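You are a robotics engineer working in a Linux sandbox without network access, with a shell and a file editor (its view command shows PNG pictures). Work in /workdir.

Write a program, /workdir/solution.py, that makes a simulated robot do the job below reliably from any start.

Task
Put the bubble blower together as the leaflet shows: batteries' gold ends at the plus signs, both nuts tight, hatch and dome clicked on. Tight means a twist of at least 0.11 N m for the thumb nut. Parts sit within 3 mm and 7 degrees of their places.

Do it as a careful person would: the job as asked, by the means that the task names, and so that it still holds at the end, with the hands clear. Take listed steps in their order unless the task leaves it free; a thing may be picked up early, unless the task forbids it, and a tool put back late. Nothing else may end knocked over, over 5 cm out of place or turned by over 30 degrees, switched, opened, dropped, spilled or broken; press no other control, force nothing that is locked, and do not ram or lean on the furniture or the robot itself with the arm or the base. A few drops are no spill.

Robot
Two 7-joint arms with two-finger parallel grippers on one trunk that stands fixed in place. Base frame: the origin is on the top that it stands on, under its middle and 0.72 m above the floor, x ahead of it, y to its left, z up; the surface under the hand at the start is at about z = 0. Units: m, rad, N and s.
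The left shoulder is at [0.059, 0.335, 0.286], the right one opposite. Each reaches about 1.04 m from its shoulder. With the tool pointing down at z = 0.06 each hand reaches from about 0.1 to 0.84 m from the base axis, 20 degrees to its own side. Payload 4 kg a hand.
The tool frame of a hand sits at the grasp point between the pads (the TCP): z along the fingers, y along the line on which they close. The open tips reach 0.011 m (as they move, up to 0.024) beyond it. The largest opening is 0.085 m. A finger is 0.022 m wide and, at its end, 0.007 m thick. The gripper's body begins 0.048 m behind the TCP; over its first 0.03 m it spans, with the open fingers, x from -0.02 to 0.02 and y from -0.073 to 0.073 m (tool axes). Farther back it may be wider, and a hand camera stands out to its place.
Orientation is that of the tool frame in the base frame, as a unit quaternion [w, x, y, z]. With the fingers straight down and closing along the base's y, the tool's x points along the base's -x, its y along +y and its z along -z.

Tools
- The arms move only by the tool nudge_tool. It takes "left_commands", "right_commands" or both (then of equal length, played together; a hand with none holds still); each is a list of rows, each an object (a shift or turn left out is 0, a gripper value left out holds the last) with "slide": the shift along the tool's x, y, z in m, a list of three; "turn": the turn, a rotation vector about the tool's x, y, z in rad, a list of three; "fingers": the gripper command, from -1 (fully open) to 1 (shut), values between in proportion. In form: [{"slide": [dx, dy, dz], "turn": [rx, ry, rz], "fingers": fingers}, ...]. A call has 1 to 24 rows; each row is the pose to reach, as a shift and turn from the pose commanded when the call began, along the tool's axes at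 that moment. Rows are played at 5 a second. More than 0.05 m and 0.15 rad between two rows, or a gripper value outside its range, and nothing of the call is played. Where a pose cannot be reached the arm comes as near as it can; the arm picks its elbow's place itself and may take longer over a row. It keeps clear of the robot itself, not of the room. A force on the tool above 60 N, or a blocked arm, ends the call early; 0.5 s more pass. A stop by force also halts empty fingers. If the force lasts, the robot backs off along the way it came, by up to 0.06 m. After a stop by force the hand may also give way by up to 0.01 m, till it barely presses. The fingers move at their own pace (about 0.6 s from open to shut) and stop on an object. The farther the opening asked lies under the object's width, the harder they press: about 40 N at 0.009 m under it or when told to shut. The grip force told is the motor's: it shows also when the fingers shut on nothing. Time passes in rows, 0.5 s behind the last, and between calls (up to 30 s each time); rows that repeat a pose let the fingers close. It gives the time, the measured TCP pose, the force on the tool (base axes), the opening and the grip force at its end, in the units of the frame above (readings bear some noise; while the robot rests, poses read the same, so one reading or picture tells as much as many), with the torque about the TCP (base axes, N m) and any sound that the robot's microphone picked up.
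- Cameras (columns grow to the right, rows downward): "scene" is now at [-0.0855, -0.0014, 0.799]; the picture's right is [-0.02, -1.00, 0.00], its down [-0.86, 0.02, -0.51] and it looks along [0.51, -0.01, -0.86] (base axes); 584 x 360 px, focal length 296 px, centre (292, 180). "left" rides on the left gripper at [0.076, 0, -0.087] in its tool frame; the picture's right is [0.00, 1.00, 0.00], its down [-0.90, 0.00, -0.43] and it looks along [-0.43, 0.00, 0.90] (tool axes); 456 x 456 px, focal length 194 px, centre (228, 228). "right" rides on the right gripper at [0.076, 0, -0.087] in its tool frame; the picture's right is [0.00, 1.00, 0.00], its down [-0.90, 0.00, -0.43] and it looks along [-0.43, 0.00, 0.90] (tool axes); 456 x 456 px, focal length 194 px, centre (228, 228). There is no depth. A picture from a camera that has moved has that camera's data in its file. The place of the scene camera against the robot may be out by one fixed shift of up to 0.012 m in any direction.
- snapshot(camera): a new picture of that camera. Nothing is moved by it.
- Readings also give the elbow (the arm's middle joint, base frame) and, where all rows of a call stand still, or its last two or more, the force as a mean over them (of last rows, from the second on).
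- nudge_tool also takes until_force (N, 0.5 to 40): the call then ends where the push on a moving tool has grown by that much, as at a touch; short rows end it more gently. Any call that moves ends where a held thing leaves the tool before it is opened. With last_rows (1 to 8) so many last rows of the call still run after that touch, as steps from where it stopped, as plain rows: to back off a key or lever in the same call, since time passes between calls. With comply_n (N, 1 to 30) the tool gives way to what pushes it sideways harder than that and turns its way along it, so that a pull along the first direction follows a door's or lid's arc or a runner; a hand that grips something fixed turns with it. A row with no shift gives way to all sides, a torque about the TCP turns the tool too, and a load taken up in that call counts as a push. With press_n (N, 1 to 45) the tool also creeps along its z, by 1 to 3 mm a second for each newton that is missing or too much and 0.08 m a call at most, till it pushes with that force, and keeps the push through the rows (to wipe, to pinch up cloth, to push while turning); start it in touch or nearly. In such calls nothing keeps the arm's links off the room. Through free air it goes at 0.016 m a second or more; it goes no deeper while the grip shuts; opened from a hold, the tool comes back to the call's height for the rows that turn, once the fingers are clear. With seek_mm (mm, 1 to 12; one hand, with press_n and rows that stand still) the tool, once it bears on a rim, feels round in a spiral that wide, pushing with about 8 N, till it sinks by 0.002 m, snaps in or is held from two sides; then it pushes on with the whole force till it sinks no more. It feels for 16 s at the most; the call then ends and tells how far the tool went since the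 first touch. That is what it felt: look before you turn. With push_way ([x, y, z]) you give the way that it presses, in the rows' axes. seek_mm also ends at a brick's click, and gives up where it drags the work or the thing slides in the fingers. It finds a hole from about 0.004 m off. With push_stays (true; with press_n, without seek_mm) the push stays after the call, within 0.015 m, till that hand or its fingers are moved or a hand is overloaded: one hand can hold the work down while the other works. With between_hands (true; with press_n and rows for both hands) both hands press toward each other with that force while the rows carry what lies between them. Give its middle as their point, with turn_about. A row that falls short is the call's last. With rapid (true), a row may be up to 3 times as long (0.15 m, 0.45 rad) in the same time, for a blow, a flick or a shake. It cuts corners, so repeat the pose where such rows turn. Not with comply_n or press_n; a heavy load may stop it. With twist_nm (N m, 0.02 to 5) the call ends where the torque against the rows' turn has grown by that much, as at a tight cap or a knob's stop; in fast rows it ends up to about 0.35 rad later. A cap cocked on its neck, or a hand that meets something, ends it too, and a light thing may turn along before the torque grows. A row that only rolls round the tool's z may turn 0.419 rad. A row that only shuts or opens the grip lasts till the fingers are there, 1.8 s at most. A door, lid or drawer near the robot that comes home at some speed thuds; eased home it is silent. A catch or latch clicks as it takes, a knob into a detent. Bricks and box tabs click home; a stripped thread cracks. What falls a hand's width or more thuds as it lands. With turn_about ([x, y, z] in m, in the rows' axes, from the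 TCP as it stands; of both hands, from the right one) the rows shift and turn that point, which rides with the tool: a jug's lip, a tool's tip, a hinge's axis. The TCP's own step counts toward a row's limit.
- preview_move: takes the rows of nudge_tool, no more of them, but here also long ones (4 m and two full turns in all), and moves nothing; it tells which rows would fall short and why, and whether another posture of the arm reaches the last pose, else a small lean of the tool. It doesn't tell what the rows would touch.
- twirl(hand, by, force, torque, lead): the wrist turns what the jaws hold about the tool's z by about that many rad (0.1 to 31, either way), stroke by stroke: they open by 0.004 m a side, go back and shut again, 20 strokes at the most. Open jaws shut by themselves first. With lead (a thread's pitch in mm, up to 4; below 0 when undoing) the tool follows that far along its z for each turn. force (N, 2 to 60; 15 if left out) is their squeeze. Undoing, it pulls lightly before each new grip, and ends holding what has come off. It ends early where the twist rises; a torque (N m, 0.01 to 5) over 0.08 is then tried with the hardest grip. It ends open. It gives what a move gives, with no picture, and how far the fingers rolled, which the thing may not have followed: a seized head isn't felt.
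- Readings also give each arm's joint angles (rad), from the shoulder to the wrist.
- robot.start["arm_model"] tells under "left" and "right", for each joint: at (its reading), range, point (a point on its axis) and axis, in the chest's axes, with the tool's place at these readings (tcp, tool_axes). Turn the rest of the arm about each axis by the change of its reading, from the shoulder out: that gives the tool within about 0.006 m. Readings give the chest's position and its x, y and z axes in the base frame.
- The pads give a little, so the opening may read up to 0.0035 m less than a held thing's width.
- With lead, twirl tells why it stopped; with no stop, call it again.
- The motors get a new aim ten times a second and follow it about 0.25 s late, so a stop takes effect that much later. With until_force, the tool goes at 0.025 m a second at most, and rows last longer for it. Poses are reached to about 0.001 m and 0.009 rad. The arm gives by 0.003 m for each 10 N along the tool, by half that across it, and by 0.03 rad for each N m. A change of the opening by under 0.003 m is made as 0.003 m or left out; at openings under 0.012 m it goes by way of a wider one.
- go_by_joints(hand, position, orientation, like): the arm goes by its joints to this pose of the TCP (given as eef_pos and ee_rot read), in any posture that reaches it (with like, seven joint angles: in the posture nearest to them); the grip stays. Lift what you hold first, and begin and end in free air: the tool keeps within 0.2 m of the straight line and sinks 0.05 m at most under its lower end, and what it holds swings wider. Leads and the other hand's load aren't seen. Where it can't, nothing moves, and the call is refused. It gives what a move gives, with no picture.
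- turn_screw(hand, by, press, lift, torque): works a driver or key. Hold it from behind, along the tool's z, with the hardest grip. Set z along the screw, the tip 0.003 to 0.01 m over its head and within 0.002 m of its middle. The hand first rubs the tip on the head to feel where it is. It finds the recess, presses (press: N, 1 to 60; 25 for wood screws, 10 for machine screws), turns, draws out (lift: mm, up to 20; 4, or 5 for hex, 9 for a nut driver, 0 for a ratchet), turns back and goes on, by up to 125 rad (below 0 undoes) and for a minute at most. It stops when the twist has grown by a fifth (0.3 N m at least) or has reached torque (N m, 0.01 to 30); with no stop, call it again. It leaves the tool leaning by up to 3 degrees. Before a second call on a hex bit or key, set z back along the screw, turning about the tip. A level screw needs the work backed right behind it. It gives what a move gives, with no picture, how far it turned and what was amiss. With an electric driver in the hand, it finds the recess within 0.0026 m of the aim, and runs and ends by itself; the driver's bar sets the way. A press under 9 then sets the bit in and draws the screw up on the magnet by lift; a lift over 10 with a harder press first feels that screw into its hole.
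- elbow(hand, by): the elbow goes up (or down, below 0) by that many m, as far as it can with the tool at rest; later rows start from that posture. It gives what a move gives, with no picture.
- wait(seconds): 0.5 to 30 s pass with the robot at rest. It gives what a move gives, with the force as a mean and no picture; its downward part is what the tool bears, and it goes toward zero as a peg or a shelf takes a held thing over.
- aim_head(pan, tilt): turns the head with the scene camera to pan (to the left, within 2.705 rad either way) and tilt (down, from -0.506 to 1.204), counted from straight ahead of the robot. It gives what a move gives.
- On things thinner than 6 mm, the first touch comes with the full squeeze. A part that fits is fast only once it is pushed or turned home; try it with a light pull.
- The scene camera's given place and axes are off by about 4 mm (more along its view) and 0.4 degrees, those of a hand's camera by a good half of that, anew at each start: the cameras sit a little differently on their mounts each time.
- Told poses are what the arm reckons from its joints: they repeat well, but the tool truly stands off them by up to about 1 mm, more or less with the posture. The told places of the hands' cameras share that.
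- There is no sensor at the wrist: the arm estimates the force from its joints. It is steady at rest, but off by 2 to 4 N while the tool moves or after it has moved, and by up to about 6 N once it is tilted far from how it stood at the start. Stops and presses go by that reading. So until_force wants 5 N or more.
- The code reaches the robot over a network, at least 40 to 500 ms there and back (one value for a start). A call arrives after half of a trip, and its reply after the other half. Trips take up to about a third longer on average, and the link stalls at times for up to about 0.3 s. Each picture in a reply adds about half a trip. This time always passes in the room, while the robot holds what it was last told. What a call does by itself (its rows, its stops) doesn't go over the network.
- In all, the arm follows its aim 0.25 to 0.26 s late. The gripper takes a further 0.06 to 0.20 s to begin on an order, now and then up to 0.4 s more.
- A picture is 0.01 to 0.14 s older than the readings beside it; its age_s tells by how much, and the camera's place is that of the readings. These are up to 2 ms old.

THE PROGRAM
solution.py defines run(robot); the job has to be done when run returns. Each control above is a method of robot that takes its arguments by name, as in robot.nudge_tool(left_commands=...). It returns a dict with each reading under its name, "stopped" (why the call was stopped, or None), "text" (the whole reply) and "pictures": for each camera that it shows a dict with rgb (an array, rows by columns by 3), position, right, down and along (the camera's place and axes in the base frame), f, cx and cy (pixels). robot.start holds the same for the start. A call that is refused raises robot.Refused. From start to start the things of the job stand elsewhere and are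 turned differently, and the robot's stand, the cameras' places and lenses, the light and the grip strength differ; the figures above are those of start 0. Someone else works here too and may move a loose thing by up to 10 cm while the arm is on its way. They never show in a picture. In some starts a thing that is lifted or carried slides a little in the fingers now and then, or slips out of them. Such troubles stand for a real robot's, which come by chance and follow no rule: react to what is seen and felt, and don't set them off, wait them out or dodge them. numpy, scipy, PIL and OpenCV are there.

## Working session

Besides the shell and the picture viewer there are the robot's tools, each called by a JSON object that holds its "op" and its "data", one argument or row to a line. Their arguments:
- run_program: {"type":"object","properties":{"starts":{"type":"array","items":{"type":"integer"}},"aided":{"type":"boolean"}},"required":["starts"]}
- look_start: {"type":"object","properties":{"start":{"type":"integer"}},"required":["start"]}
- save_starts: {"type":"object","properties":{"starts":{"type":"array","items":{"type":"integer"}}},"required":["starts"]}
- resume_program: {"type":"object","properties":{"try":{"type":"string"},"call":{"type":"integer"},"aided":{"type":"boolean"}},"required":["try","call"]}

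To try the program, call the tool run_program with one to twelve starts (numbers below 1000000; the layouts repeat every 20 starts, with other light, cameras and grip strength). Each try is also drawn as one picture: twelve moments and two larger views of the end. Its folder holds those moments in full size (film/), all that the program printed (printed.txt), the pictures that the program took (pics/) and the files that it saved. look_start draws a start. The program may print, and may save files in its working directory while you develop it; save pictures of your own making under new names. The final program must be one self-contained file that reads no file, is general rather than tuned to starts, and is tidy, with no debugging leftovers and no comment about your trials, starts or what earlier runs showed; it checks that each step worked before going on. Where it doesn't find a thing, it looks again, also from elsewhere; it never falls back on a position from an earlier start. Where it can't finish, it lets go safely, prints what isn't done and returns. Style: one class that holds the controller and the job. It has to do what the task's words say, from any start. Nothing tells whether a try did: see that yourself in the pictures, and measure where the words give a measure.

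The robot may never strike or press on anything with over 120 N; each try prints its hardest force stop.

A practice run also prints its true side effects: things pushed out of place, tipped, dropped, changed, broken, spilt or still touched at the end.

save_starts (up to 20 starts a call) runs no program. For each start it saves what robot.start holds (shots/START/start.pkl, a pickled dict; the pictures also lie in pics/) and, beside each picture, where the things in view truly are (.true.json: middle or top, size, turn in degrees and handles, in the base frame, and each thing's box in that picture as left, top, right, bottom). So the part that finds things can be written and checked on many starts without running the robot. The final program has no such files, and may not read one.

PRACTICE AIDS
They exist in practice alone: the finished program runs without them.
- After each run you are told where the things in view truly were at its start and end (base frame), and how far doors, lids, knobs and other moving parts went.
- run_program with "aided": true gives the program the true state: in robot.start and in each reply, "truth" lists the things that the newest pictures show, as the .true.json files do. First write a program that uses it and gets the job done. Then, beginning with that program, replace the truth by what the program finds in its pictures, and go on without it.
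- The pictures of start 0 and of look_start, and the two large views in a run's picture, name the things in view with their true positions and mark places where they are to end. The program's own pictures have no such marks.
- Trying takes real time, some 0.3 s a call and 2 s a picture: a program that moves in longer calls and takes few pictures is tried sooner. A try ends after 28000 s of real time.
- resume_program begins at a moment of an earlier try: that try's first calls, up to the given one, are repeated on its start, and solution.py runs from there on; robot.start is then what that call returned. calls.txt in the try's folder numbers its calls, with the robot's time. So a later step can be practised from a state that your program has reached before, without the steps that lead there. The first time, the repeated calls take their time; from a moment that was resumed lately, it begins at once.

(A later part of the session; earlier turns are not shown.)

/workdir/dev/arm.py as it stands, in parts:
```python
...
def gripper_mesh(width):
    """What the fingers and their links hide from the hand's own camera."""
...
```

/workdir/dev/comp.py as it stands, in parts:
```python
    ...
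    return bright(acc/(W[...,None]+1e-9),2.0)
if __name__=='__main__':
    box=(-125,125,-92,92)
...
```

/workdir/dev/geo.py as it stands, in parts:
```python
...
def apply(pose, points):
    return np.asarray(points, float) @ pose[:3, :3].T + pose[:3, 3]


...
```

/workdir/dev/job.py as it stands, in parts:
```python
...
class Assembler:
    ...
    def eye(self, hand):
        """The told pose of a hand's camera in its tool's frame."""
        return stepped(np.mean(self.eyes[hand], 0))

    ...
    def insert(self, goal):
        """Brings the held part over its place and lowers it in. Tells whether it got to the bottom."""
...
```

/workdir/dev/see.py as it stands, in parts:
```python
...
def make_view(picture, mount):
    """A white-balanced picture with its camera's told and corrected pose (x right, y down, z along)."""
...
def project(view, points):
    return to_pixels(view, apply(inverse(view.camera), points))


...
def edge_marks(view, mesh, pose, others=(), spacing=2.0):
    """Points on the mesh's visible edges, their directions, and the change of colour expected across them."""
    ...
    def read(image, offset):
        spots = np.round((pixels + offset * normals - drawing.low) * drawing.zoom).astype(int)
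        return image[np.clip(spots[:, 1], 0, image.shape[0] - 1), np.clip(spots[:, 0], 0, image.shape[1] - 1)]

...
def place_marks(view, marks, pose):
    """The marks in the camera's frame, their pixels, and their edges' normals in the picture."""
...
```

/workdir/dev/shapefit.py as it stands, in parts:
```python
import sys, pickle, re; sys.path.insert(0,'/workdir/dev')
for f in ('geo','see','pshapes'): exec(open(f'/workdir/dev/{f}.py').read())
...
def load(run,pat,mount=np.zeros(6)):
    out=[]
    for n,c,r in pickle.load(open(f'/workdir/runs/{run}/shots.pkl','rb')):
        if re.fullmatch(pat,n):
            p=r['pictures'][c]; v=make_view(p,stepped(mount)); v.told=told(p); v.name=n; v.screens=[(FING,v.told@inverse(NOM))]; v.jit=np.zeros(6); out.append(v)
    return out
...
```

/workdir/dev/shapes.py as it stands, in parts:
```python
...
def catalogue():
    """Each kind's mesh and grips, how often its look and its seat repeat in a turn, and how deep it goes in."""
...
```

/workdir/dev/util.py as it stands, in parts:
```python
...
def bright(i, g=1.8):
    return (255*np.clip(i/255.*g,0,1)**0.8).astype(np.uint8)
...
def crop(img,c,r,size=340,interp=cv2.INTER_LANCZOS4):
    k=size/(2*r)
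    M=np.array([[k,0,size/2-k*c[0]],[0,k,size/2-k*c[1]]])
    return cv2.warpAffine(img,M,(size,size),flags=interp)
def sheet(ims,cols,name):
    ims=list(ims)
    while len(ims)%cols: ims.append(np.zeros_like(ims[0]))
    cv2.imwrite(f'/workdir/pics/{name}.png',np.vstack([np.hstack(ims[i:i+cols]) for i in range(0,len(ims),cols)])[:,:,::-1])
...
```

```bash
cd /workdir; cat dev/devhooks.py; cat dev/util.py; cat runs/009_start21/printed.txt | cut -c1-220 | head -150
```

```text
import pickle, time, traceback
TRUE = {"body": "bubble blower body", "cover": "bubble blower cover", "switch": "toy switch", "speaker": "toy speaker", "motor": "toy motor", "nozzle": "bubble nozzle", "tank": "soap tank", "pump": "soap pump", "trigger": "toy trigger", "fan": "fan wheel", "small gear": "small gear", "large gear": "large gear", "battery": "battery", "nut": "thumb nut", "dome": "gold dome", "hatch": "battery hatch"}
np.set_printoptions(suppress=True, linewidth=200)

class Dev(Assembler):
    tiles, shots, fits, last_truth = [], [], [], []
    calls = 0
    def log(self, *a):
        print(f"[{self.state['t']:.0f}|{self.robot.n}]", *a, flush=True)
    def say(self, T):
        return f"{(T[:3, 3] * 1000).round(1)} yaw {yaw_of(T if T[2, 2] > 0 else T @ DOWN) / DEG:.1f} tilt {tilt_of(T if T[2, 2] > 0 else T @ DOWN) / DEG:.1f}"
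    def seen(self, view, reply):
        view.n = len(self.shots)
        self.last_truth = reply.get("truth") or []
        self.shots.append(dict(picture=reply["pictures"][self.hand], hand=self.hand, tool=view.tool, width=self.width, truth=reply.get("truth"), call=self.robot.n, mount=self.mounts.get(self.hand)))
    def truth(self, name):
        b = [t for t in self.last_truth if t["name"] == TRUE["body"]]
        if not b: return ""
        B = shift(*b[0]["centre"]) @ spin(z=b[0]["yaw"] * DEG) @ shift(*-self.shapes["body"].middle)
        return [((apply(inverse(B), t["centre"]) * 1000).round(1).tolist(), round(wrap(t["yaw"] - b[0]["yaw"], 360)), t["tilt"]) for t in self.last_truth if t["name"] == TRUE[name]]
    def show(self, label, views, mesh, pose, others, *extra):
        self.log("  ", label, mesh.name, f"#{views[-1].n if views else None}", self.say(pose), *[round(e, 2) if isinstance(e, float) else e for e in extra])
        self.fits.append(dict(label=label, views=[v.n for v in views], name=mesh.name, pose=pose, others=[(getattr(m, 'name', None), p) for m, p in others], extra=extra))
    def discover(self, views):
        for v in views:
            for t in self.shots[v.n]["truth"] or []:
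                name = [k for k, n in TRUE.items() if n == t["name"]]
                if not name: continue
                mesh = self.shapes[name[0]]
                pose = shift(*t["centre"][:2], t["foot_top_z"][0]) @ spin(z=t["yaw"] * DEG) @ shift(*-mesh.middle[:2])
                if not any(o.mesh is mesh and (mesh.name not in ("nut", "battery") or np.linalg.norm(middle_of(o) - t["centre"]) < 0.02) for o in self.things):
                    self.things.append(Bag(mesh=mesh, pose=pose, fitted=name[0] == "body", lost=False))
                    if name[0] == "body": self.body = self.things[-1]
    def install(self, name, place):
        self.checkpoints[self.robot.n] = pickle.dumps(dict(things=[(t.mesh.name, {k: v for k, v in vars(t).items() if k != 'mesh'}) for t in self.things], hand=self.hand, mounts=self.mounts, eyes=self.eyes, arms=self.arms))
        super().install(name, place)

class Counter:
    def __init__(self, robot): self.r, self.n, self.start, self.Refused = robot, 0, robot.start, robot.Refused
    def __getattr__(self, k):
        def call(**kw):
            r = getattr(self.r, k)(**kw); self.n += 1
            return r
        return call

def run(robot):
    job = Dev(Counter(robot)); job.checkpoints = {}
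    t0, c0 = time.time(), time.process_time()
    try:
        job.work()
    except Exception:
        traceback.print_exc(file=__import__('sys').stdout)
    pickle.dump(dict(shots=job.shots, fits=job.fits, checkpoints=job.checkpoints), open("shots.pkl", "wb"))
    print("\n" * 3 + " " * 1500 + "wall", round(time.time() - t0), "cpu", round(time.process_time() - c0))
import pickle, numpy as np, cv2
def bright(i, g=1.8):
    return (255*np.clip(i/255.*g,0,1)**0.8).astype(np.uint8)
def proj(p, X):
    d=np.asarray(X,float)-p['position']; z=d@p['along']
    return np.stack([p['cx']+p['f']*(d@p['right'])/z, p['cy']+p['f']*(d@p['down'])/z],-1)
def crop(img,c,r,size=340,interp=cv2.INTER_LANCZOS4):
    k=size/(2*r)
    M=np.array([[k,0,size/2-k*c[0]],[0,k,size/2-k*c[1]]])
    return cv2.warpAffine(img,M,(size,size),flags=interp)
def sheet(ims,cols,name):
    ims=list(ims)
    while len(ims)%cols: ims.append(np.zeros_like(ims[0]))
    cv2.imwrite(f'/workdir/pics/{name}.png',np.vstack([np.hstack(ims[i:i+cols]) for i in range(0,len(ims),cols)])[:,:,::-1])
def Rzz(a):
    c,s=np.cos(a),np.sin(a); return np.array([[c,-s,0],[s,c,0],[0,0,1.]])
def ortho(p, R, t, z, box, k, img=None):
    """box=(x0,x1,y0,y1) mm in object frame, k px/mm, z mm. Returns image, valid"""
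    x0,x1,y0,y1=box
    xs=x0+(np.arange(int((x1-x0)*k))+.5)/k; ys=y1-(np.arange(int((y1-y0)*k))+.5)/k
    X=np.stack([*np.meshgrid(xs,ys),np.full((len(ys),len(xs)),z)],-1)/1000
    uv=proj(p,X@R.T+t).astype(np.float32)-0.5
    im=cv2.remap(p['rgb'] if img is None else img,uv[...,0],uv[...,1],cv2.INTER_CUBIC)
    ok=(uv[...,0]>1)&(uv[...,0]<454)&(uv[...,1]>1)&(uv[...,1]<255)
    return im,ok,uv
def grid(im,box,k,step=10):
    x0,x1,y0,y1=box; im=im.copy(); o=im.copy()
    for x in range(int(np.ceil(x0/step))*step,int(x1)+1,step):
        u=int(round((x-x0)*k)); cv2.line(o,(u,0),(u,im.shape[0]),(255,255,0),1); cv2.putText(im,str(x),(u+1,12),0,0.38,(255,0,0),1)
    for y in range(int(np.ceil(y0/step))*step,int(y1)+1,step):
        v=int(round((y1-y)*k)); cv2.line(o,(0,v),(im.shape[1],v),(255,255,0),1); cv2.putText(im,str(y),(1,v-2),0,0.38,(255,0,0),1)
    return (0.75*im+0.25*o).astype(np.uint8)
[30|24] mount left 3 [-0.9  0.5  3.6] yaw -0.4 tilt 0.4 0.76
[30|24]    cal body #11 [510.8  46.4   5.8] yaw -179.6 tilt 0.1
[30|24] == switch ('left', np.float64(3.2), True, '[128.  58.  41.] yaw -179.0 tilt 0.0')
[30|24] elbow 0.002 False
[32|25] no route [0.068 0.057 0.091]
[32|25] elbow 0.001 False
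[36|26] no route [0.098 0.057 0.091]
[39|28]    look switch #12 [128.   57.4   5.8] yaw -88.8 tilt 0.1 0.81
[42|31]    near switch #13 [127.6  57.5   5.5] yaw -88.6 tilt 0.2 0.78
[43|33]    held switch #14 [127.3  57.1   5.5] yaw -89.1 tilt 0.1 0.58
[43|33] width 0.0119 0.012 34.0 in hand [0.1 0.6 0.2] yaw 0.3 tilt 0.2
[49|36]    load switch #15 [575.5  -6.7  59.7] yaw 0.7 tilt 0.4 0.72 1.19
[49|36]    body body #15 [510.8  45.2   5.7] yaw -179.7 tilt 0.3 0.77 [-0.1  1.1 -0.1] yaw -0.1 tilt 0.2
[51|38]    load switch #16 [573.9  18.1  21.3] yaw 0.6 tilt 0.3 0.68 0.08
[51|38]    body body #16 [510.8  45.3   5.6] yaw -179.7 tilt 0.3 0.76 [ 0.  -0.1 -0. ] yaw 0.0 tilt 0.1
[53|39] stopped stopped in row 6 (left hand): the force on the tool changed by as much as was asked; the commanded pose now lies on the row's line, as far along as the tool got
[53|39] insert [0. 0.] [1.2 0.6 8.8] yaw -0.2 tilt 0.5 [-0.7, -0.6, 0.1]
[54|41]    load switch #17 [574.6  17.4  21.8] yaw 0.7 tilt 0.6 0.68 0.07
[54|41]    body body #17 [510.8  45.2   5.7] yaw -179.7 tilt 0.3 0.77 [0.  0.1 0.1] yaw 0.0 tilt 0.0
[57|42] stopped stopped in row 8 (left hand): the force on the tool changed by as much as was asked; the commanded pose now lies on the row's line, as far along as the tool got
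[57|42] insert [0. 0.] [0.2 0.6 2.2] yaw -0.1 tilt 0.4 [0.0, 0.6, 0.5]
[58|44]    load switch #18 [574.2  18.1  21. ] yaw 0.1 tilt 0.2 0.69 0.05
[58|44]    body body #18 [510.4  44.6   5.6] yaw -179.9 tilt 0.3 0.77 [ 0.4  0.6 -0.2] yaw -0.3 tilt 0.0
[60|45] stopped stopped in row 5 (left hand): the force on the tool changed by as much as was asked; the commanded pose now lies on the row's line, as far along as the tool got
[60|45] insert [0.0007 0.    ] [-0.2  0.3  9.1] yaw 0.1 tilt 0.1 [-0.6, -0.3, -0.2]
[61|47]    load switch #19 [573.5  17.7  22. ] yaw 0.1 tilt 0.6 0.69 0.05
[61|47]    body body #19 [510.   44.6   5.7] yaw -180.0 tilt 0.4 0.77 [0.4 0.1 0.2] yaw -0.1 tilt 0.0
[62|48] stopped stopped in row 5 (left hand): the force on the tool changed by as much as was asked; the commanded pose now lies on the row's line, as far along as the tool got
[62|48] insert [-0.0007  0.    ] [1.2 0.3 9.3] yaw 0.0 tilt 0.4 [-0.4, 0.2, 1.0]
[63|50]    load switch #20 [573.5  16.   21.3] yaw -0.0 tilt 0.5 0.68 0.02
[63|50]    body body #20 [510.   44.5   5.7] yaw -180.0 tilt 0.3 0.77 [-0.   0.1 -0. ] yaw 0.0 tilt 0.0
[66|51] stopped stopped in row 8 (left hand): the force on the tool changed by as much as was asked; the commanded pose now lies on the row's line, as far along as the tool got
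[66|51] insert [0.     0.0007] [0.7 0.3 2.4] yaw -0.1 tilt 0.1 [0.1, 0.3, 0.7]
[67|53]    load switch #21 [573.6  16.8  21.4] yaw -0.0 tilt 0.5 0.69 0.04
[67|53]    body body #21 [510.1  44.    5.8] yaw 179.8 tilt 0.3 0.78 [-0.1  0.5  0.1] yaw -0.2 tilt 0.0
[70|54] stopped stopped in row 8 (left hand): the force on the tool changed by as much as was asked; the commanded pose now lies on the row's line, as far along as the tool got
[70|54] insert [ 0.     -0.0007] [0.8 0.8 2.3] yaw 0.1 tilt 0.1 [-0.3, -0.3, 0.7]
[71|55] spot [ 540. -100.    6.] yaw -0.1 tilt 0.0
[80|60] == switch ('left', np.float64(2.3), True, '[ 540.2 -100.2   41. ] yaw -90.1 tilt 0.2')
[81|62]    look switch #22 [ 540.1 -101.     6. ] yaw -0.0 tilt 0.1 0.82
[84|65]    near switch #23 [ 540.1 -101.     5.6] yaw 0.1 tilt 0.1 0.81
[86|67]    held switch #24 [ 540.4 -101.2    5.6] yaw 0.2 tilt 0.1 0.67
[86|67] width 0.0119 0.012 34.0 in hand [ 0.2  0.7 -0.7] yaw 0.3 tilt 0.2
[89|70]    load switch #25 [573.6 -13.1  61.7] yaw -0.1 tilt 0.5 0.75 0.15
[89|70]    body body #25 [509.5  44.3   5.6] yaw 179.9 tilt 0.3 0.76 [ 0.7 -0.2 -0.2] yaw 0.0 tilt 0.0
[91|72]    load switch #26 [573.8  16.7  20.9] yaw 0.1 tilt 0.6 0.71 0.08
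[91|72]    body body #26 [509.6  44.3   5.5] yaw 179.8 tilt 0.3 0.76 [-0.1 -0.  -0.1] yaw -0.0 tilt 0.0
[94|73] insert [0. 0.] [1.  0.4 1. ] yaw 0.2 tilt 0.2 [-0.4, 1.2, 3.5]
[97|76]    body body #27 [508.8  43.9   5.6] yaw -180.0 tilt 0.3 0.77 [0.8 0.4 0. ] yaw 0.2 tilt 0.0
[97|76]    seated switch #27 [572.9  16.8   9. ] yaw 1.0 tilt 0.6 0.78 [ 0.  -0.1  0.5] yaw 1.0 tilt 0.3 [([-64.0, 28.0, 17.0], -180, 0)]
[97|76] == speaker ('left', np.float64(3.2), True, '[260.   20.   39.7] yaw 170.0 tilt 0.0')
[101|78]    look speaker #28 [259.4  19.8   5.5] yaw 80.0 tilt 0.1 0.85
[104|81]    near speaker #29 [259.3  19.6   5.6] yaw 80.0 tilt 0.1 0.82
[105|83]    held speaker #30 [258.9  19.    5.6] yaw 80.0 tilt 0.1 0.78
[105|83] width 0.0241 0.024 34.7 in hand [-0.2  0.6 -0.2] yaw 0.0 tilt 0.1
[110|86]    load speaker #31 [578.2   1.2  61.3] yaw 120.1 tilt 0.7 0.77 0.53
[110|86]    body body #31 [508.4  43.7   5.6] yaw -180.0 tilt 0.1 0.7 [0.4 0.2 0.1] yaw -0.0 tilt 0.2
[112|88]    load speaker #32 [604.3  15.4  20.6] yaw 120.0 tilt 0.2 0.66 0.05
[112|88]    body body #32 [508.4  43.6   5.6] yaw -179.9 tilt 0.1 0.72 [ 0.   0.2 -0. ] yaw 0.0 tilt 0.1
[115|89] insert [0. 0.] [-1.  -0.5  0.5] yaw -0.1 tilt 0.2 [-1.9, 0.2, 3.8]
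[118|91] stopped stopped in row 4 (left hand): the held thing left the tool; the commanded pose is now the measured one
[118|92]    body body #33 [509.7  41.6   5.8] yaw -179.6 tilt 0.4 0.45 [-1.4  1.9  0.2] yaw 0.3 tilt 0.3
[118|92]    seated speaker #33 [606.4  14.3   7.7] yaw 120.3 tilt 0.4 0.28 [-0.2 -0.5 -1.2] yaw -0.1 tilt 0.7 [([-106.8, 48.3, 20.0], -176, 117)]
[118|92] == motor ('left', np.float64(3.5), True, '[ 302.5 -157.6   37.8] yaw -150.0 tilt 0.0')
[120|94]    look motor #34 [ 301.1 -158.2    4.5] yaw 30.5 tilt 0.4 0.77
[123|97]    near motor #35 [ 301.  -158.3    4.5] yaw 30.1 tilt 0.5 0.73
[125|99]    held motor #36 [ 300.6 -158.7    4.5] yaw 31.2 tilt 0.4 0.69
[125|99] width 0.0201 0.02 34.7 in hand [-0.6  0.1 -0.7] yaw -0.3 tilt 0.5
[133|103]    load motor #37 [603.7 -24.7  61.1] yaw 180.0 tilt 0.4 0.61 0.29
[133|103]    body body #37 [511.2  44.3   6.3] yaw 178.8 tilt 0.1 0.74 [-1.5 -2.7  0.5] yaw -1.6 tilt 0.3
[135|105]    load motor #38 [573. -24.  24.] yaw 179.4 tilt 0.0 0.67 0.3
[135|105]    body body #38 [511.5  44.2   6.3] yaw 178.8 tilt 0.1 0.73 [-0.3  0.1 -0. ] yaw -0.0 tilt 0.0
[138|106] stopped stopped in row 6 (left hand): the force on the tool changed by as much as was asked; the commanded pose now lies on the row's line, as far along as the tool got
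[138|106] insert [0. 0.] [-0.7 -0.2 -0.5] yaw -0.2 tilt 0.1 [0.1, -0.5, 1.0]
[140|109]    body body #39 [511.6  44.2   6.1] yaw 178.7 tilt 0.1 0.74 [-0.2  0.  -0.1] yaw -0.0 tilt 0.1
[140|109]    seated motor #39 [574.2 -24.5  14.4] yaw 177.4 tilt 1.2 0.71 [-0.1  0.3 -0.6] yaw -1.4 tilt 1.1 [([-50.3, 66.3, 18.0], 0, 0)]
[140|109] == nozzle ('left', np.float64(2.8), True, '[ 225.9 -124.4   42.7] yaw 10.0 tilt 0.0')
[143|111]    look nozzle #40 [ 230.9 -123.5    5.9] yaw -169.5 tilt 0.1 0.83
[146|114]    near nozzle #41 [ 230.9 -123.3    4.8] yaw -169.5 tilt 0.1 0.82
[148|116]    held nozzle #42 [ 230.8 -124.1    4.8] yaw -168.6 tilt 0.1 0.81
[148|116] width 0.036 0.036000000000000004 35.1 in hand [0.  0.6 1.3] yaw -1.0 tilt 0.2
[152|119]    load nozzle #43 [448.9  -0.7  60.7] yaw 179.3 tilt 0.5 0.81 0.24
[152|119]    body body #43 [512.  45.   6.] yaw 178.8 tilt 0.1 0.75 [-0.4 -0.8 -0.1] yaw 0.1 tilt 0.0
[154|121]    load nozzle #44 [419.1   2.4  24.6] yaw 179.0 tilt 1.1 0.72 1.73
[154|121] spot [394.   79.7   6. ] yaw 178.8 tilt 0.0
[162|126] == nozzle ('left', np.float64(2.4), True, '[389.2  80.2  42.7] yaw 178.8 tilt 0.2')
[168|128]    look nozzle #45 [393.6  78.6   5.1] yaw 177.7 tilt 1.4 0.78
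[171|131]    near nozzle #46 [393.5  78.4   4.4] yaw 177.6 tilt 1.5 0.81
[173|133]    held nozzle #47 [393.   77.8   4.4] yaw 177.6 tilt 1.5 0.81
[173|133] width 0.036 0.036000000000000004 34.9 in hand [-0.2  0.7  1.6] yaw 0.1 tilt 0.1
[176|136]    load nozzle #48 [389.1   3.1  61.4] yaw 178.9 tilt 0.6 0.79 0.3
[176|136]    body body #48 [511.5  44.4   5.6] yaw 178.8 tilt 0.1 0.8 [ 0.5  0.6 -0.4] yaw -0.0 tilt 0.0
[178|138]    load nozzle #49 [419.    1.5  24.6] yaw 178.4 tilt 0.4 0.78 0.24
[178|138]    body body #49 [511.2  44.3   5.7] yaw 178.8 tilt 0.1 0.77 [0.3 0.2 0.1] yaw 0.0 tilt 0.0
[181|139] insert [0. 0.] [-1.4  0.9 -0.4] yaw 0.0 tilt 0.4 [0.4, 0.8, 3.5]
[184|142]    body body #50 [512.5  43.7   6. ] yaw 179.0 tilt 0.1 0.78 [-1.2  0.6  0.3] yaw 0.2 tilt 0.0
[184|142]    seated nozzle #50 [420.6   0.4   8.8] yaw 179.4 tilt 0.5 0.82 [-0.1 -0.1 -0. ] yaw 0.4 tilt 0.6 [([104.2, 44.8, 18.0], 0, 0)]
[184|142] == tank ('left', np.float64(2.6), True, '[304.   16.   42.9] yaw 92.0 tilt 0.0')
[187|144]    look tank #51 [303.5  16.1   5.8] yaw 91.9 tilt 0.0 0.83
[190|147]    near tank #52 [303.2  16.3   4.7] yaw 91.9 tilt 0.3 0.79
[192|149]    held tank #53 [303.7  16.6   4.7] yaw 92.5 tilt 0.4 0.76
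[192|149] width 0.034 0.034 34.9 in hand [0.2 0.7 1.7] yaw -0.2 tilt 0.5
[196|152]    load tank #54 [430.4  65.7  60.7] yaw 178.1 tilt 0.5 0.68 0.21
[196|152]    body body #54 [513.   44.3   5.8] yaw 178.9 tilt 0.3 0.73 [-0.5 -0.6 -0.2] yaw -0.1 tilt 0.2
[198|154]    load tank #55 [461.1  65.2  22.2] yaw 179.1 tilt 0.6 0.68 0.13
[198|154]    body body #55 [513.   44.    5.7] yaw 178.9 tilt 0.1 0.72 [-0.1  0.2 -0.2] yaw -0.1 tilt 0.2
[201|155] insert [0. 0.] [-0.5  0.  -0.2] yaw 0.3 tilt 0.2 [-0.2, -0.1, 1.5]
[204|158]    body body #56 [513.   43.6   5.5] yaw 178.9 tilt 0.2 0.74 [-0.   0.4 -0.1] yaw -0.0 tilt 0.0
[204|158]    seated tank #56 [461.7  64.8   8.6] yaw 179.5 tilt 0.2 0.8 [-0.2 -0.2  0.1] yaw 0.6 tilt 0.3 [([52.4, -20.1, 18.0], 0, 0)]
[204|158] == pump ('left', np.float64(2.6), True, '[196.  70.  41.] yaw 166.0 tilt 0.0')
[207|160]    look pump #57 [196.   69.8   5.7] yaw -14.5 tilt 0.2 0.83
[210|163]    near pump #58 [195.7  69.7   5.7] yaw -14.6 tilt 0.3 0.78
[211|165]    held pump #59 [195.2  69.2   5.7] yaw -15.1 tilt 0.3 0.75
[211|165] width 0.0158 0.016 34.5 in hand [ 0.3  0.6 -0. ] yaw 0.5 tilt 0.4
[215|168]    load pump #60 [423.5  22.8  60.2] yaw -0.7 tilt 0.6 0.75 0.13
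[215|168]    body body #60 [512.9  44.1   6.3] yaw 178.9 tilt 0.3 0.77 [ 0.2 -0.5  0.7] yaw 0.0 tilt 0.2
[217|170]    load pump #61 [452.6  22.9  21.9] yaw -1.7 tilt 0.2 0.75 0.07
[217|170]    body body #61 [512.9  44.1   6. ] yaw 178.9 tilt 0.2 0.74 [ 0.   0.1 -0.3] yaw -0.0 tilt 0.0
[220|171] insert [0. 0.] [ 1.3 -0.2  0.6] yaw 0.0 tilt 0.3 [-1.8, -0.5, 5.3]
[223|174]    body body #62 [513.2  44.    5.8] yaw 178.8 tilt 0.1 0.74 [-0.3  0.1 -0.2] yaw -0.0 tilt 0.0
[223|174]    seated pump #62 [453.9  23.4   8.6] yaw -1.3 tilt 0.3 0.8 [ 0.2  0.2 -0. ] yaw -0.1 tilt 0.3 [([59.6, 21.1, 18.0], -180, 0)]
[223|174] == trigger ('right', np.float64(4.8), True, '[114.7 188.3  37. ] yaw 2.0 tilt 0.0')
numpy/_core/fromnumeric.py:3860: RuntimeWarning: Mean of empty slice.
  return _methods._mean(a, axis=axis, dtype=dtype,
numpy/_core/_methods.py:144: RuntimeWarning: invalid value encountered in scalar divide
  ret = ret.dtype.type(ret / rcount)
Traceback (most recent call last):
  File "solution.py", line 1230, in run
    job.work()
    ~~~~~~~~^^
  File "solution.py", line 1177, in work
    self.install(name, place)
    ~~~~~~~~~~~~^^^^^^^^^^^^^
  File "solution.py", line 1216, in install
    super().install(name, place)
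    ~~~~~~~~~~~~~~~^^^^^^^^^^^^^
  File "solution.py", line 1151, in install
    if way.hand not in self.mounts and not self.calibrate():
                                           ~~~~~~~~~~~~~~^^
  File "solution.py", line 885, in calibrate
    target = self.viewpoint(point, 0.2, outward + side * turn * DEG, tilt * DEG)
  File "solution.py", line 863, in viewpoint
    pose, eye = upright(yaw, tilt), self.eye(self.hand)
                                    ~~~~~~~~^^^^^^^^^^^
  File "solution.py", line 847, in eye
    return stepped(np.mean(self.eyes[hand], 0))
  File "solution.py", line 57, in stepped
    return shift(*step[:3]) @ spin(*step[3:])
                  ~~~~^^^^
IndexError: invalid index to scalar variable.
```

```bash
cd /workdir; sed -n 84,96p runs/009_start21/calls.txt | cut -c1-400; echo; cat runs/009_start25/printed.txt | cut -c1-200 | head -60; ls runs/009_start21 runs/009_start21/pics | head -30
```

```text
84 106.6 s nudge_tool
85 109.8 s nudge_tool
86 110.0 s snapshot
87 112.2 s nudge_tool
88 112.3 s snapshot
89 114.8 s nudge_tool
90 116.0 s nudge_tool
91 117.6 s nudge_tool
92 117.7 s snapshot
93 120.4 s nudge_tool
94 120.5 s snapshot
95 121.9 s nudge_tool
96 123.3 s nudge_tool

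[32|24] mount left 3 [-0.5 -1.7  4.2] yaw 0.1 tilt 0.4 0.74
[32|24]    cal body #11 [511.8  45.1   5.8] yaw 179.9 tilt 0.2
[32|24] == switch ('left', np.float64(5.1), False, '[139.6 274.8  36.7] yaw 125.0 tilt 36.0')
[37|26]    look switch #12 [136.9 279.6  -1. ] yaw -55.3 tilt 0.1 0.76
[40|29]    near switch #13 [136.4 280.   -1.5] yaw -55.4 tilt 0.1 0.77
[41|31]    held switch #14 [136.6 280.5  -1.5] yaw -54.8 tilt 0.1 0.76
[41|31] width 0.02 0.02 33.1 in hand [-0.4 -0.5  1.5] yaw -0.4 tilt 0.2
[41|31] spot [380.  80.   6.] yaw -54.8 tilt 0.0
[51|36] == switch ('left', np.float64(2.7), True, '[380.1  80.   41. ] yaw -144.8 tilt 0.1')
[55|38]    look switch #15 [380.2  78.3   5.6] yaw -55.1 tilt 0.6 0.8
[58|41]    near switch #16 [380.1  78.3   4.9] yaw -55.0 tilt 0.8 0.78
[60|43]    held switch #17 [379.8  78.9   4.9] yaw -54.5 tilt 0.8 0.71
[60|43] width 0.0118 0.012 32.9 in hand [ 1.5 -0.5  1.4] yaw -1.0 tilt 0.4
[64|45] stopped stopped in row 9 (left hand): the held thing left the tool; the commanded pose is now the measured one
[91|64] == switch ('left', np.float64(3.9), True, '[505.   23.   47.8] yaw 95.0 tilt 0.0')
[94|66]    look switch #27 [504.4  21.7  10.3] yaw 95.3 tilt 0.3 0.48
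[98|69]    near switch #28 [504.3  21.5  10.5] yaw 95.3 tilt 0.5 0.45
[100|71]    held switch #29 [504.3  21.3  10.5] yaw 95.2 tilt 0.5 0.43
[100|71] width 0.0218 0.02 32.5 in hand [ 1.8 -0.   0.6] yaw -0.3 tilt 0.2
[102|73] == switch ('left', np.float64(3.7), True, '[504.3  21.2  48.3] yaw 95.3 tilt 0.5')
[104|76]    look switch #30 [504.5  22.1  10.7] yaw 95.3 tilt 1.2 0.46
[107|79]    near switch #31 [504.5  22.   10.2] yaw 94.9 tilt 1.4 0.42
[109|81]    held switch #32 [504.8  21.5  10.2] yaw 95.0 tilt 1.4 0.4
[109|81] width 0.0218 0.02 33.3 in hand [ 0.7 -0.3  1.1] yaw 0.3 tilt 0.2
[111|83] == switch ('left', np.float64(3.8), True, '[504.6  21.1  48. ] yaw 94.9 tilt 1.4')
[112|85]    look switch #33 [505.1  22.1  10.6] yaw 95.6 tilt 1.3 0.51
[115|88]    near switch #34 [505.2  22.   10.9] yaw 95.0 tilt 1.3 0.49
[116|90]    held switch #35 [504.7  21.2  10.9] yaw 95.1 tilt 1.3 0.46
[116|90] width 0.0218 0.02 32.8 in hand [ 0.6 -0.2  0.3] yaw 0.3 tilt 0.5
Traceback (most recent call last):
  File "solution.py", line 1230, in run
    job.work()
    ~~~~~~~~^^
  File "solution.py", line 1177, in work
    self.install(name, place)
    ~~~~~~~~~~~~^^^^^^^^^^^^^
  File "solution.py", line 1216, in install
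    super().install(name, place)
    ~~~~~~~~~~~~~~~^^^^^^^^^^^^^
  File "solution.py", line 1168, in install
    raise RuntimeError(f"the {name} is not in its place")
RuntimeError: the switch is not in its place



                                                                                                                                                                                                        
runs/009_start21:
calls.txt
film
film.png
pics
printed.txt
shots.pkl
solution.py

runs/009_start21/pics:
000_left.json
000_left.png
000_right.json
000_right.png
000_scene.json
000_scene.png
002_left.json
002_left.png
005_left.json
005_left.png
007_left.json
007_left.png
009_left.json
009_left.png
012_left.json
012_left.png
014_left.json
014_left.png
017_left.json
017_left.png
```

```bash
cd /workdir; cat > dev/ov.py <<'EOF'
"""Overlay viewer: python dev/ov.py RUN idx,idx,... (fit indices by view number)"""
import sys, pickle, numpy as np, cv2
sys.path.insert(0,'/workdir/dev')
from util import *
src=''.join(open(f'/workdir/dev/{n}.py').read() for n in ('geo','shapes','see','arm'))
exec(src)
SH=catalogue()
def load(run):
    return pickle.load(open(f'/workdir/runs/{run}/shots.pkl','rb'))
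def view_of(s):
    v=make_view(s['picture'], s['mount'] if s['mount'] is not None else np.eye(4)); v.tool=s['tool']; v.screens=[(gripper_mesh(s['width']),s['tool'])]; return v
def tile(v, mesh, pose, others, label, size=380, r=None, draw=True):
    c=project(v, apply(pose,mesh.corners)); mid=(c.min(0)+c.max(0))/2
    r=r or max(40,(c.max(0)-c.min(0)).max()*0.75); r=min(r,228)
    im=crop(bright(np.clip(v.rgb,0,255),1.4),mid,r,size).copy()
    if draw:
        m=edge_marks(v,mesh,pose,others); _,px,_=place_marks(v,m,pose)
        for p in (px-mid)*size/(2*r)+size/2: cv2.circle(im,(int(round(p[0]*4)),int(round(p[1]*4))),3,(255,255,0),-1,cv2.LINE_AA,2)
    cv2.putText(im,label,(3,14),0,0.45,(255,0,0),1); return im
if __name__=='__main__':
    D=load(sys.argv[1]); ims=[]
    for tok in sys.argv[2].split(','):
        n,_,lab=tok.partition(':'); n=int(n); v=view_of(D['shots'][n])
        fs=[f for f in D['fits'] if f['views'] and f['views'][-1]==n and (f['label']==lab)]
        if fs:
            f=fs[0]; ims.append(tile(v,SH[f['name']],f['pose'],[(SH[a],p) for a,p in f['others'] if a],f"{n} {f['label']} {f['name']}"))
        else:
            im=cv2.resize(bright(np.clip(v.rgb,0,255),1.4),(380,380),interpolation=cv2.INTER_AREA).copy(); cv2.putText(im,str(n),(3,14),0,0.45,(255,0,0),1); ims.append(im)
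    sheet(ims,min(4,len(ims)),'ov')
EOF
python dev/ov.py 009_start21 31,32,33,37,16:load,17:load,32:load,44:load
```

```text
(no output)
```

View /workdir/pics/ov.png

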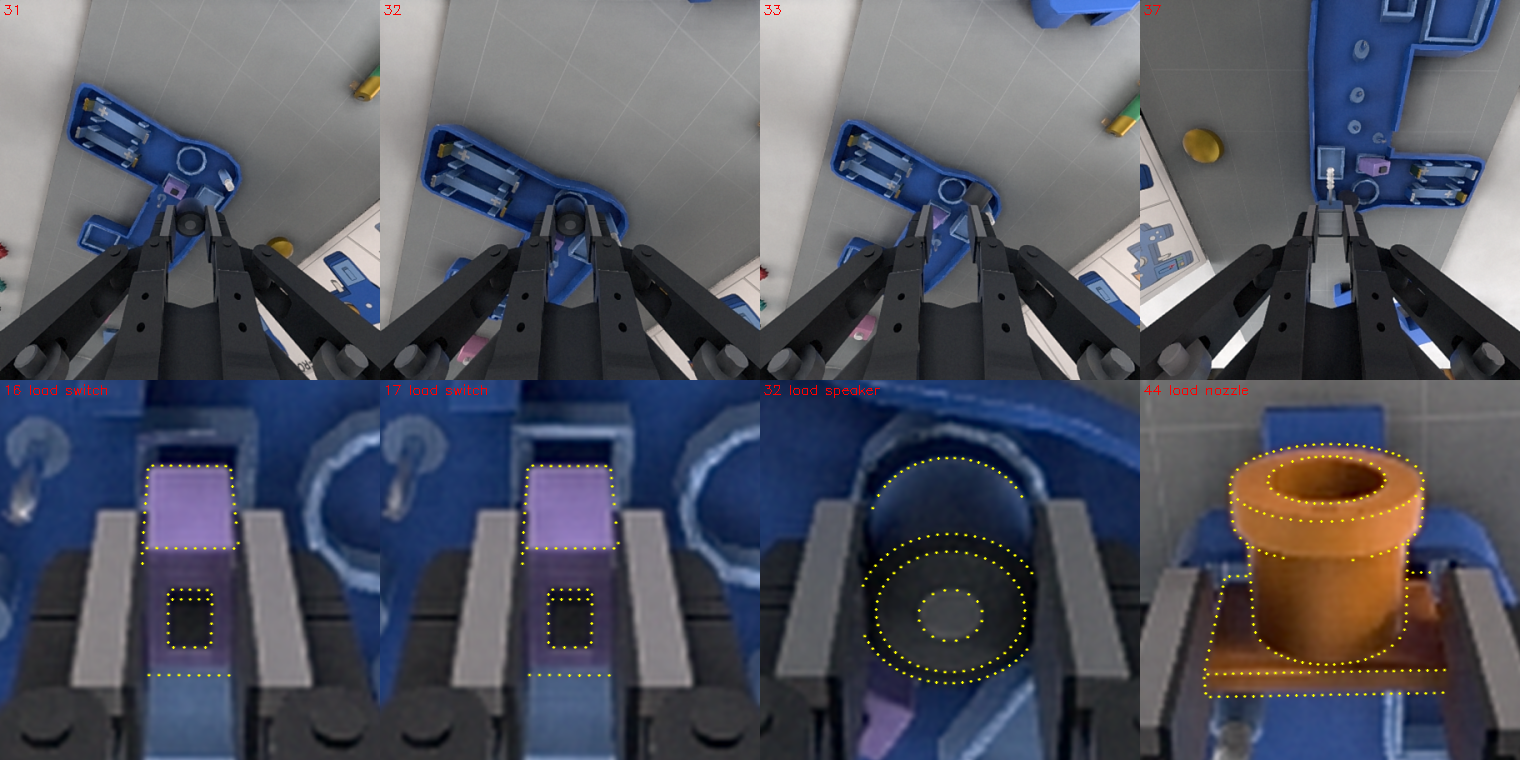

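```bash
cd /workdir; python - <<'EOF'
import pickle
D=pickle.load(open('runs/009_start21/shots.pkl','rb'))
for i in (26,27,30,31,32,33,38,39,49,50,55,56,61,62): print(i,D['shots'][i]['width'],D['shots'][i]['call'], D['shots'][i]['tool'][:3,3].round(4))
EOF
cat runs/009_start20/printed.txt | cut -c1-200 | head -20; cat runs/009_start28/printed.txt | cut -c1-200 | head -20
```

```text
26 0.0119 72 [0.5728 0.0161 0.0552]
27 0.0158 76 [0.5726 0.0166 0.0863]
30 0.0241 83 [0.2593 0.0196 0.0391]
31 0.0231 86 [0.5785 0.0017 0.0948]
32 0.0231 88 [0.6044 0.0161 0.0541]
33 0.0277 92 [0.6052 0.0162 0.0848]
38 0.0201 105 [ 0.5714 -0.0244  0.0551]
39 0.0241 109 [ 0.5725 -0.0249  0.0908]
49 0.036 138 [0.4143 0.0024 0.0629]
50 0.0396 142 [0.4153 0.0018 0.09  ]
55 0.034 154 [0.4608 0.0656 0.0608]
56 0.038 158 [0.4612 0.0655 0.0905]
61 0.0158 170 [0.4523 0.0235 0.0568]
62 0.0201 174 [0.4533 0.0238 0.0868]
[31|24] mount left 3 [ 1.6  0.5 -0.3] yaw 0.1 tilt 0.2 0.76
[31|24]    cal body #11 [577.1  87.6   6.2] yaw 63.4 tilt 0.1
[31|24] == switch ('right', np.float64(5.2), True, '[81. 90. 41.] yaw -114.0 tilt 0.0')
numpy/_core/fromnumeric.py:3860: RuntimeWarning: Mean of empty slice.
  return _methods._mean(a, axis=axis, dtype=dtype,
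numpy/_core/_methods.py:144: RuntimeWarning: invalid value encountered in scalar divide
  ret = ret.dtype.type(ret / rcount)
Traceback (most recent call last):
  File "solution.py", line 1230, in run
    job.work()
    ~~~~~~~~^^
  File "solution.py", line 1177, in work
    self.install(name, place)
    ~~~~~~~~~~~~^^^^^^^^^^^^^
  File "solution.py", line 1216, in install
    super().install(name, place)
    ~~~~~~~~~~~~~~~^^^^^^^^^^^^^
  File "solution.py", line 1151, in install
    if way.hand not in self.mounts and not self.calibrate():
                                           ~~~~~~~~~~~~~~^^
[35|24] mount left 3 [ 3.  -0.6  0.3] yaw 0.1 tilt 0.1 0.77
[35|24]    cal body #11 [511.3  46.3   5.9] yaw 179.9 tilt 0.1
[35|24] == switch ('right', np.float64(4.8), True, '[ 85. 159.  35.] yaw 40.0 tilt 0.0')
numpy/_core/fromnumeric.py:3860: RuntimeWarning: Mean of empty slice.
  return _methods._mean(a, axis=axis, dtype=dtype,
numpy/_core/_methods.py:144: RuntimeWarning: invalid value encountered in scalar divide
  ret = ret.dtype.type(ret / rcount)
Traceback (most recent call last):
  File "solution.py", line 1230, in run
    job.work()
    ~~~~~~~~^^
  File "solution.py", line 1177, in work
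    self.install(name, place)
    ~~~~~~~~~~~~^^^^^^^^^^^^^
  File "solution.py", line 1216, in install
    super().install(name, place)
    ~~~~~~~~~~~~~~~^^^^^^^^^^^^^
  File "solution.py", line 1151, in install
    if way.hand not in self.mounts and not self.calibrate():
                                           ~~~~~~~~~~~~~~^^
```

```bash
cd /workdir; cat > solution.py <<'EOF'
import numpy as np
def run(robot):
    def p(r): 
        print(r['t'], r['stopped'], r['left_eef_pos'], r['left_width'], r['left_grasp_force'], r['left_contact_force'], [(t['centre'],t['tilt']) for t in r.get('truth') or [] if t['name'] in('toy speaker','bubble blower body')])
    p(robot.start)
    f=1-2*0.028/0.085
    r=robot.nudge_tool(left_commands=[{"slide":[0,0,0],"turn":[0,0,0],"fingers":f}]); p(r); print(r['text'])
    p(robot.snapshot(camera='left'))
    for i in range(5):
        p(robot.nudge_tool(left_commands=[{"slide":[0,0,-0.005]}]))
        p(robot.snapshot(camera='left'))
EOF
```

```text
(no output)
```

{"op": "resume_program", "data": {
  "try": "009_start21",
  "call": 89,
  "aided": true
}}

```text
start 21: the program crashed; ended at 116 s after 2 calls; force stops 0; side effects: blower body is still touched; picture: runs/010_start21/film.png
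truly, at the start (base frame, m): bubble blower body middle [0.512, 0.046, 0.029], turned -180.0 degrees; toy motor middle [0.314, -0.151, 0.014], turned 30.0 degrees; soap pump middle [0.196, 0.07, 0.02], turned -14.0 degrees; toy speaker middle [0.26, 0.02, 0.017], turned 80.0 degrees; soap tank middle [0.304, 0.016, 0.02], turned 92.0 degrees; toy trigger middle [0.114, 0.208, 0.013], turned -178.0 degrees; large gear middle [0.34, 0.197, 0.009], turned -169.0 degrees; small gear middle [0.172, 0.192, 0.009], turned -41.0 degrees; bubble blower cover middle [0.837, 0.1, 0.026], turned -147.0 degrees; fan wheel middle [0.25, 0.198, 0.009], turned 175.0 degrees; bubble nozzle middle [0.217, -0.126, 0.02], turned -170.0 degrees; battery middle [0.84, -0.086, 0.013], turned -180.0 degrees; toy switch middle [0.128, 0.058, 0.019], turned -89.0 degrees; battery middle [0.755, -0.086, 0.013], turned -180.0 degrees; thumb nut middle [0.321, -0.075, 0.014], turned 4.0 degrees; thumb nut middle [0.247, -0.183, 0.014], turned 177.0 degrees
truly, at the end (base frame, m): bubble blower body middle [0.511, 0.045, 0.029], turned 180.0 degrees; toy motor middle [0.314, -0.151, 0.014], turned 30.0 degrees; soap pump middle [0.196, 0.07, 0.02], turned -14.0 degrees; toy speaker middle [0.606, 0.017, 0.021], turned 103.0 degrees; soap tank middle [0.304, 0.016, 0.02], turned 92.0 degrees; toy trigger middle [0.114, 0.208, 0.013], turned -178.0 degrees; large gear middle [0.34, 0.197, 0.009], turned -169.0 degrees; small gear middle [0.172, 0.192, 0.009], turned -41.0 degrees; bubble blower cover middle [0.837, 0.1, 0.026], turned -147.0 degrees; fan wheel middle [0.25, 0.198, 0.009], turned 175.0 degrees; bubble nozzle middle [0.217, -0.126, 0.02], turned -170.0 degrees; battery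 middle [0.84, -0.086, 0.013], turned -180.0 degrees; toy switch middle [0.574, 0.017, 0.023], turned 0.0 degrees; battery middle [0.755, -0.086, 0.013], turned -180.0 degrees; thumb nut middle [0.321, -0.075, 0.014], turned 3.0 degrees; thumb nut middle [0.247, -0.183, 0.014], turned 177.0 degrees
114.8 None [0.6056, 0.016, 0.0427] 0.0231 34.6 [-1.9, 0.2, 3.8] [([0.51, 0.045, 0.029], 0), ([0.605, 0.016, 0.021], 0)]
116.0 None [0.6058, 0.0166, 0.0404] 0.0304 20.6 [-0.7, -0.4, -1.1] [([0.511, 0.045, 0.03], 0), ([0.606, 0.017, 0.022], 0)]
t: 116.0
left_eef_pos: [0.6058, 0.0166, 0.0404]
left_ee_rot: [0.003, 0.966, 0.259, 0.0]
left_contact_force: [-0.7, -0.4, -1.1]
left_mean force: [-0.7, -0.48, 1.12]
left_moment: [-0.03, -0.01, 0.03]
left_width: 0.0304
left_grasp_force: 20.6
left_joint angles: [0.468, 1.019, -0.113, 1.082, 0.106, 1.042, -1.105]
left_elbow: [0.382, 0.1739, 0.507]
right_eef_pos: [0.3604, -0.4495, 0.4002]
right_ee_rot: [-0.001, 0.343, 0.939, -0.001]
right_contact_force: [1.0, 1.3, 0.1]
right_mean force: [0.93, 1.23, 0.18]
right_moment: [-0.2, 0.23, 0.02]
right_width: 0.0851
right_grasp_force: 0.1
right_joint angles: [-1.04, 0.052, -0.695, 1.52, 0.035, 1.583, 2.787]
right_elbow: [0.063, -0.3491, 0.706]
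left joints allow a turn about the tool's z of: [4.712, -2.443]
chest position: [0.0, -0.0001, 0.286]
chest axes: [[1.0, 0.0, 0.0], [0.0, 1.0, 0.0], [0.0, 0.0, 1.0]]
head pan, tilt: [0.23, 1.047]
Traceback (most recent call last):
  File "solution.py", line 8, in run
    p(robot.snapshot(camera='left'))
    ~^^^^^^^^^^^^^^^^^^^^^^^^^^^^^^^
  File "solution.py", line 4, in p
    print(r['t'], r['stopped'], r['left_eef_pos'], r['left_width'], r['left_grasp_force'], r['left_contact_force'], [(t['centre'],t['tilt']) for t in r.get('truth') or [] if t['name'] in('toy speaker','bubble blower body')])
          ~^^^^^
KeyError: 't'
```

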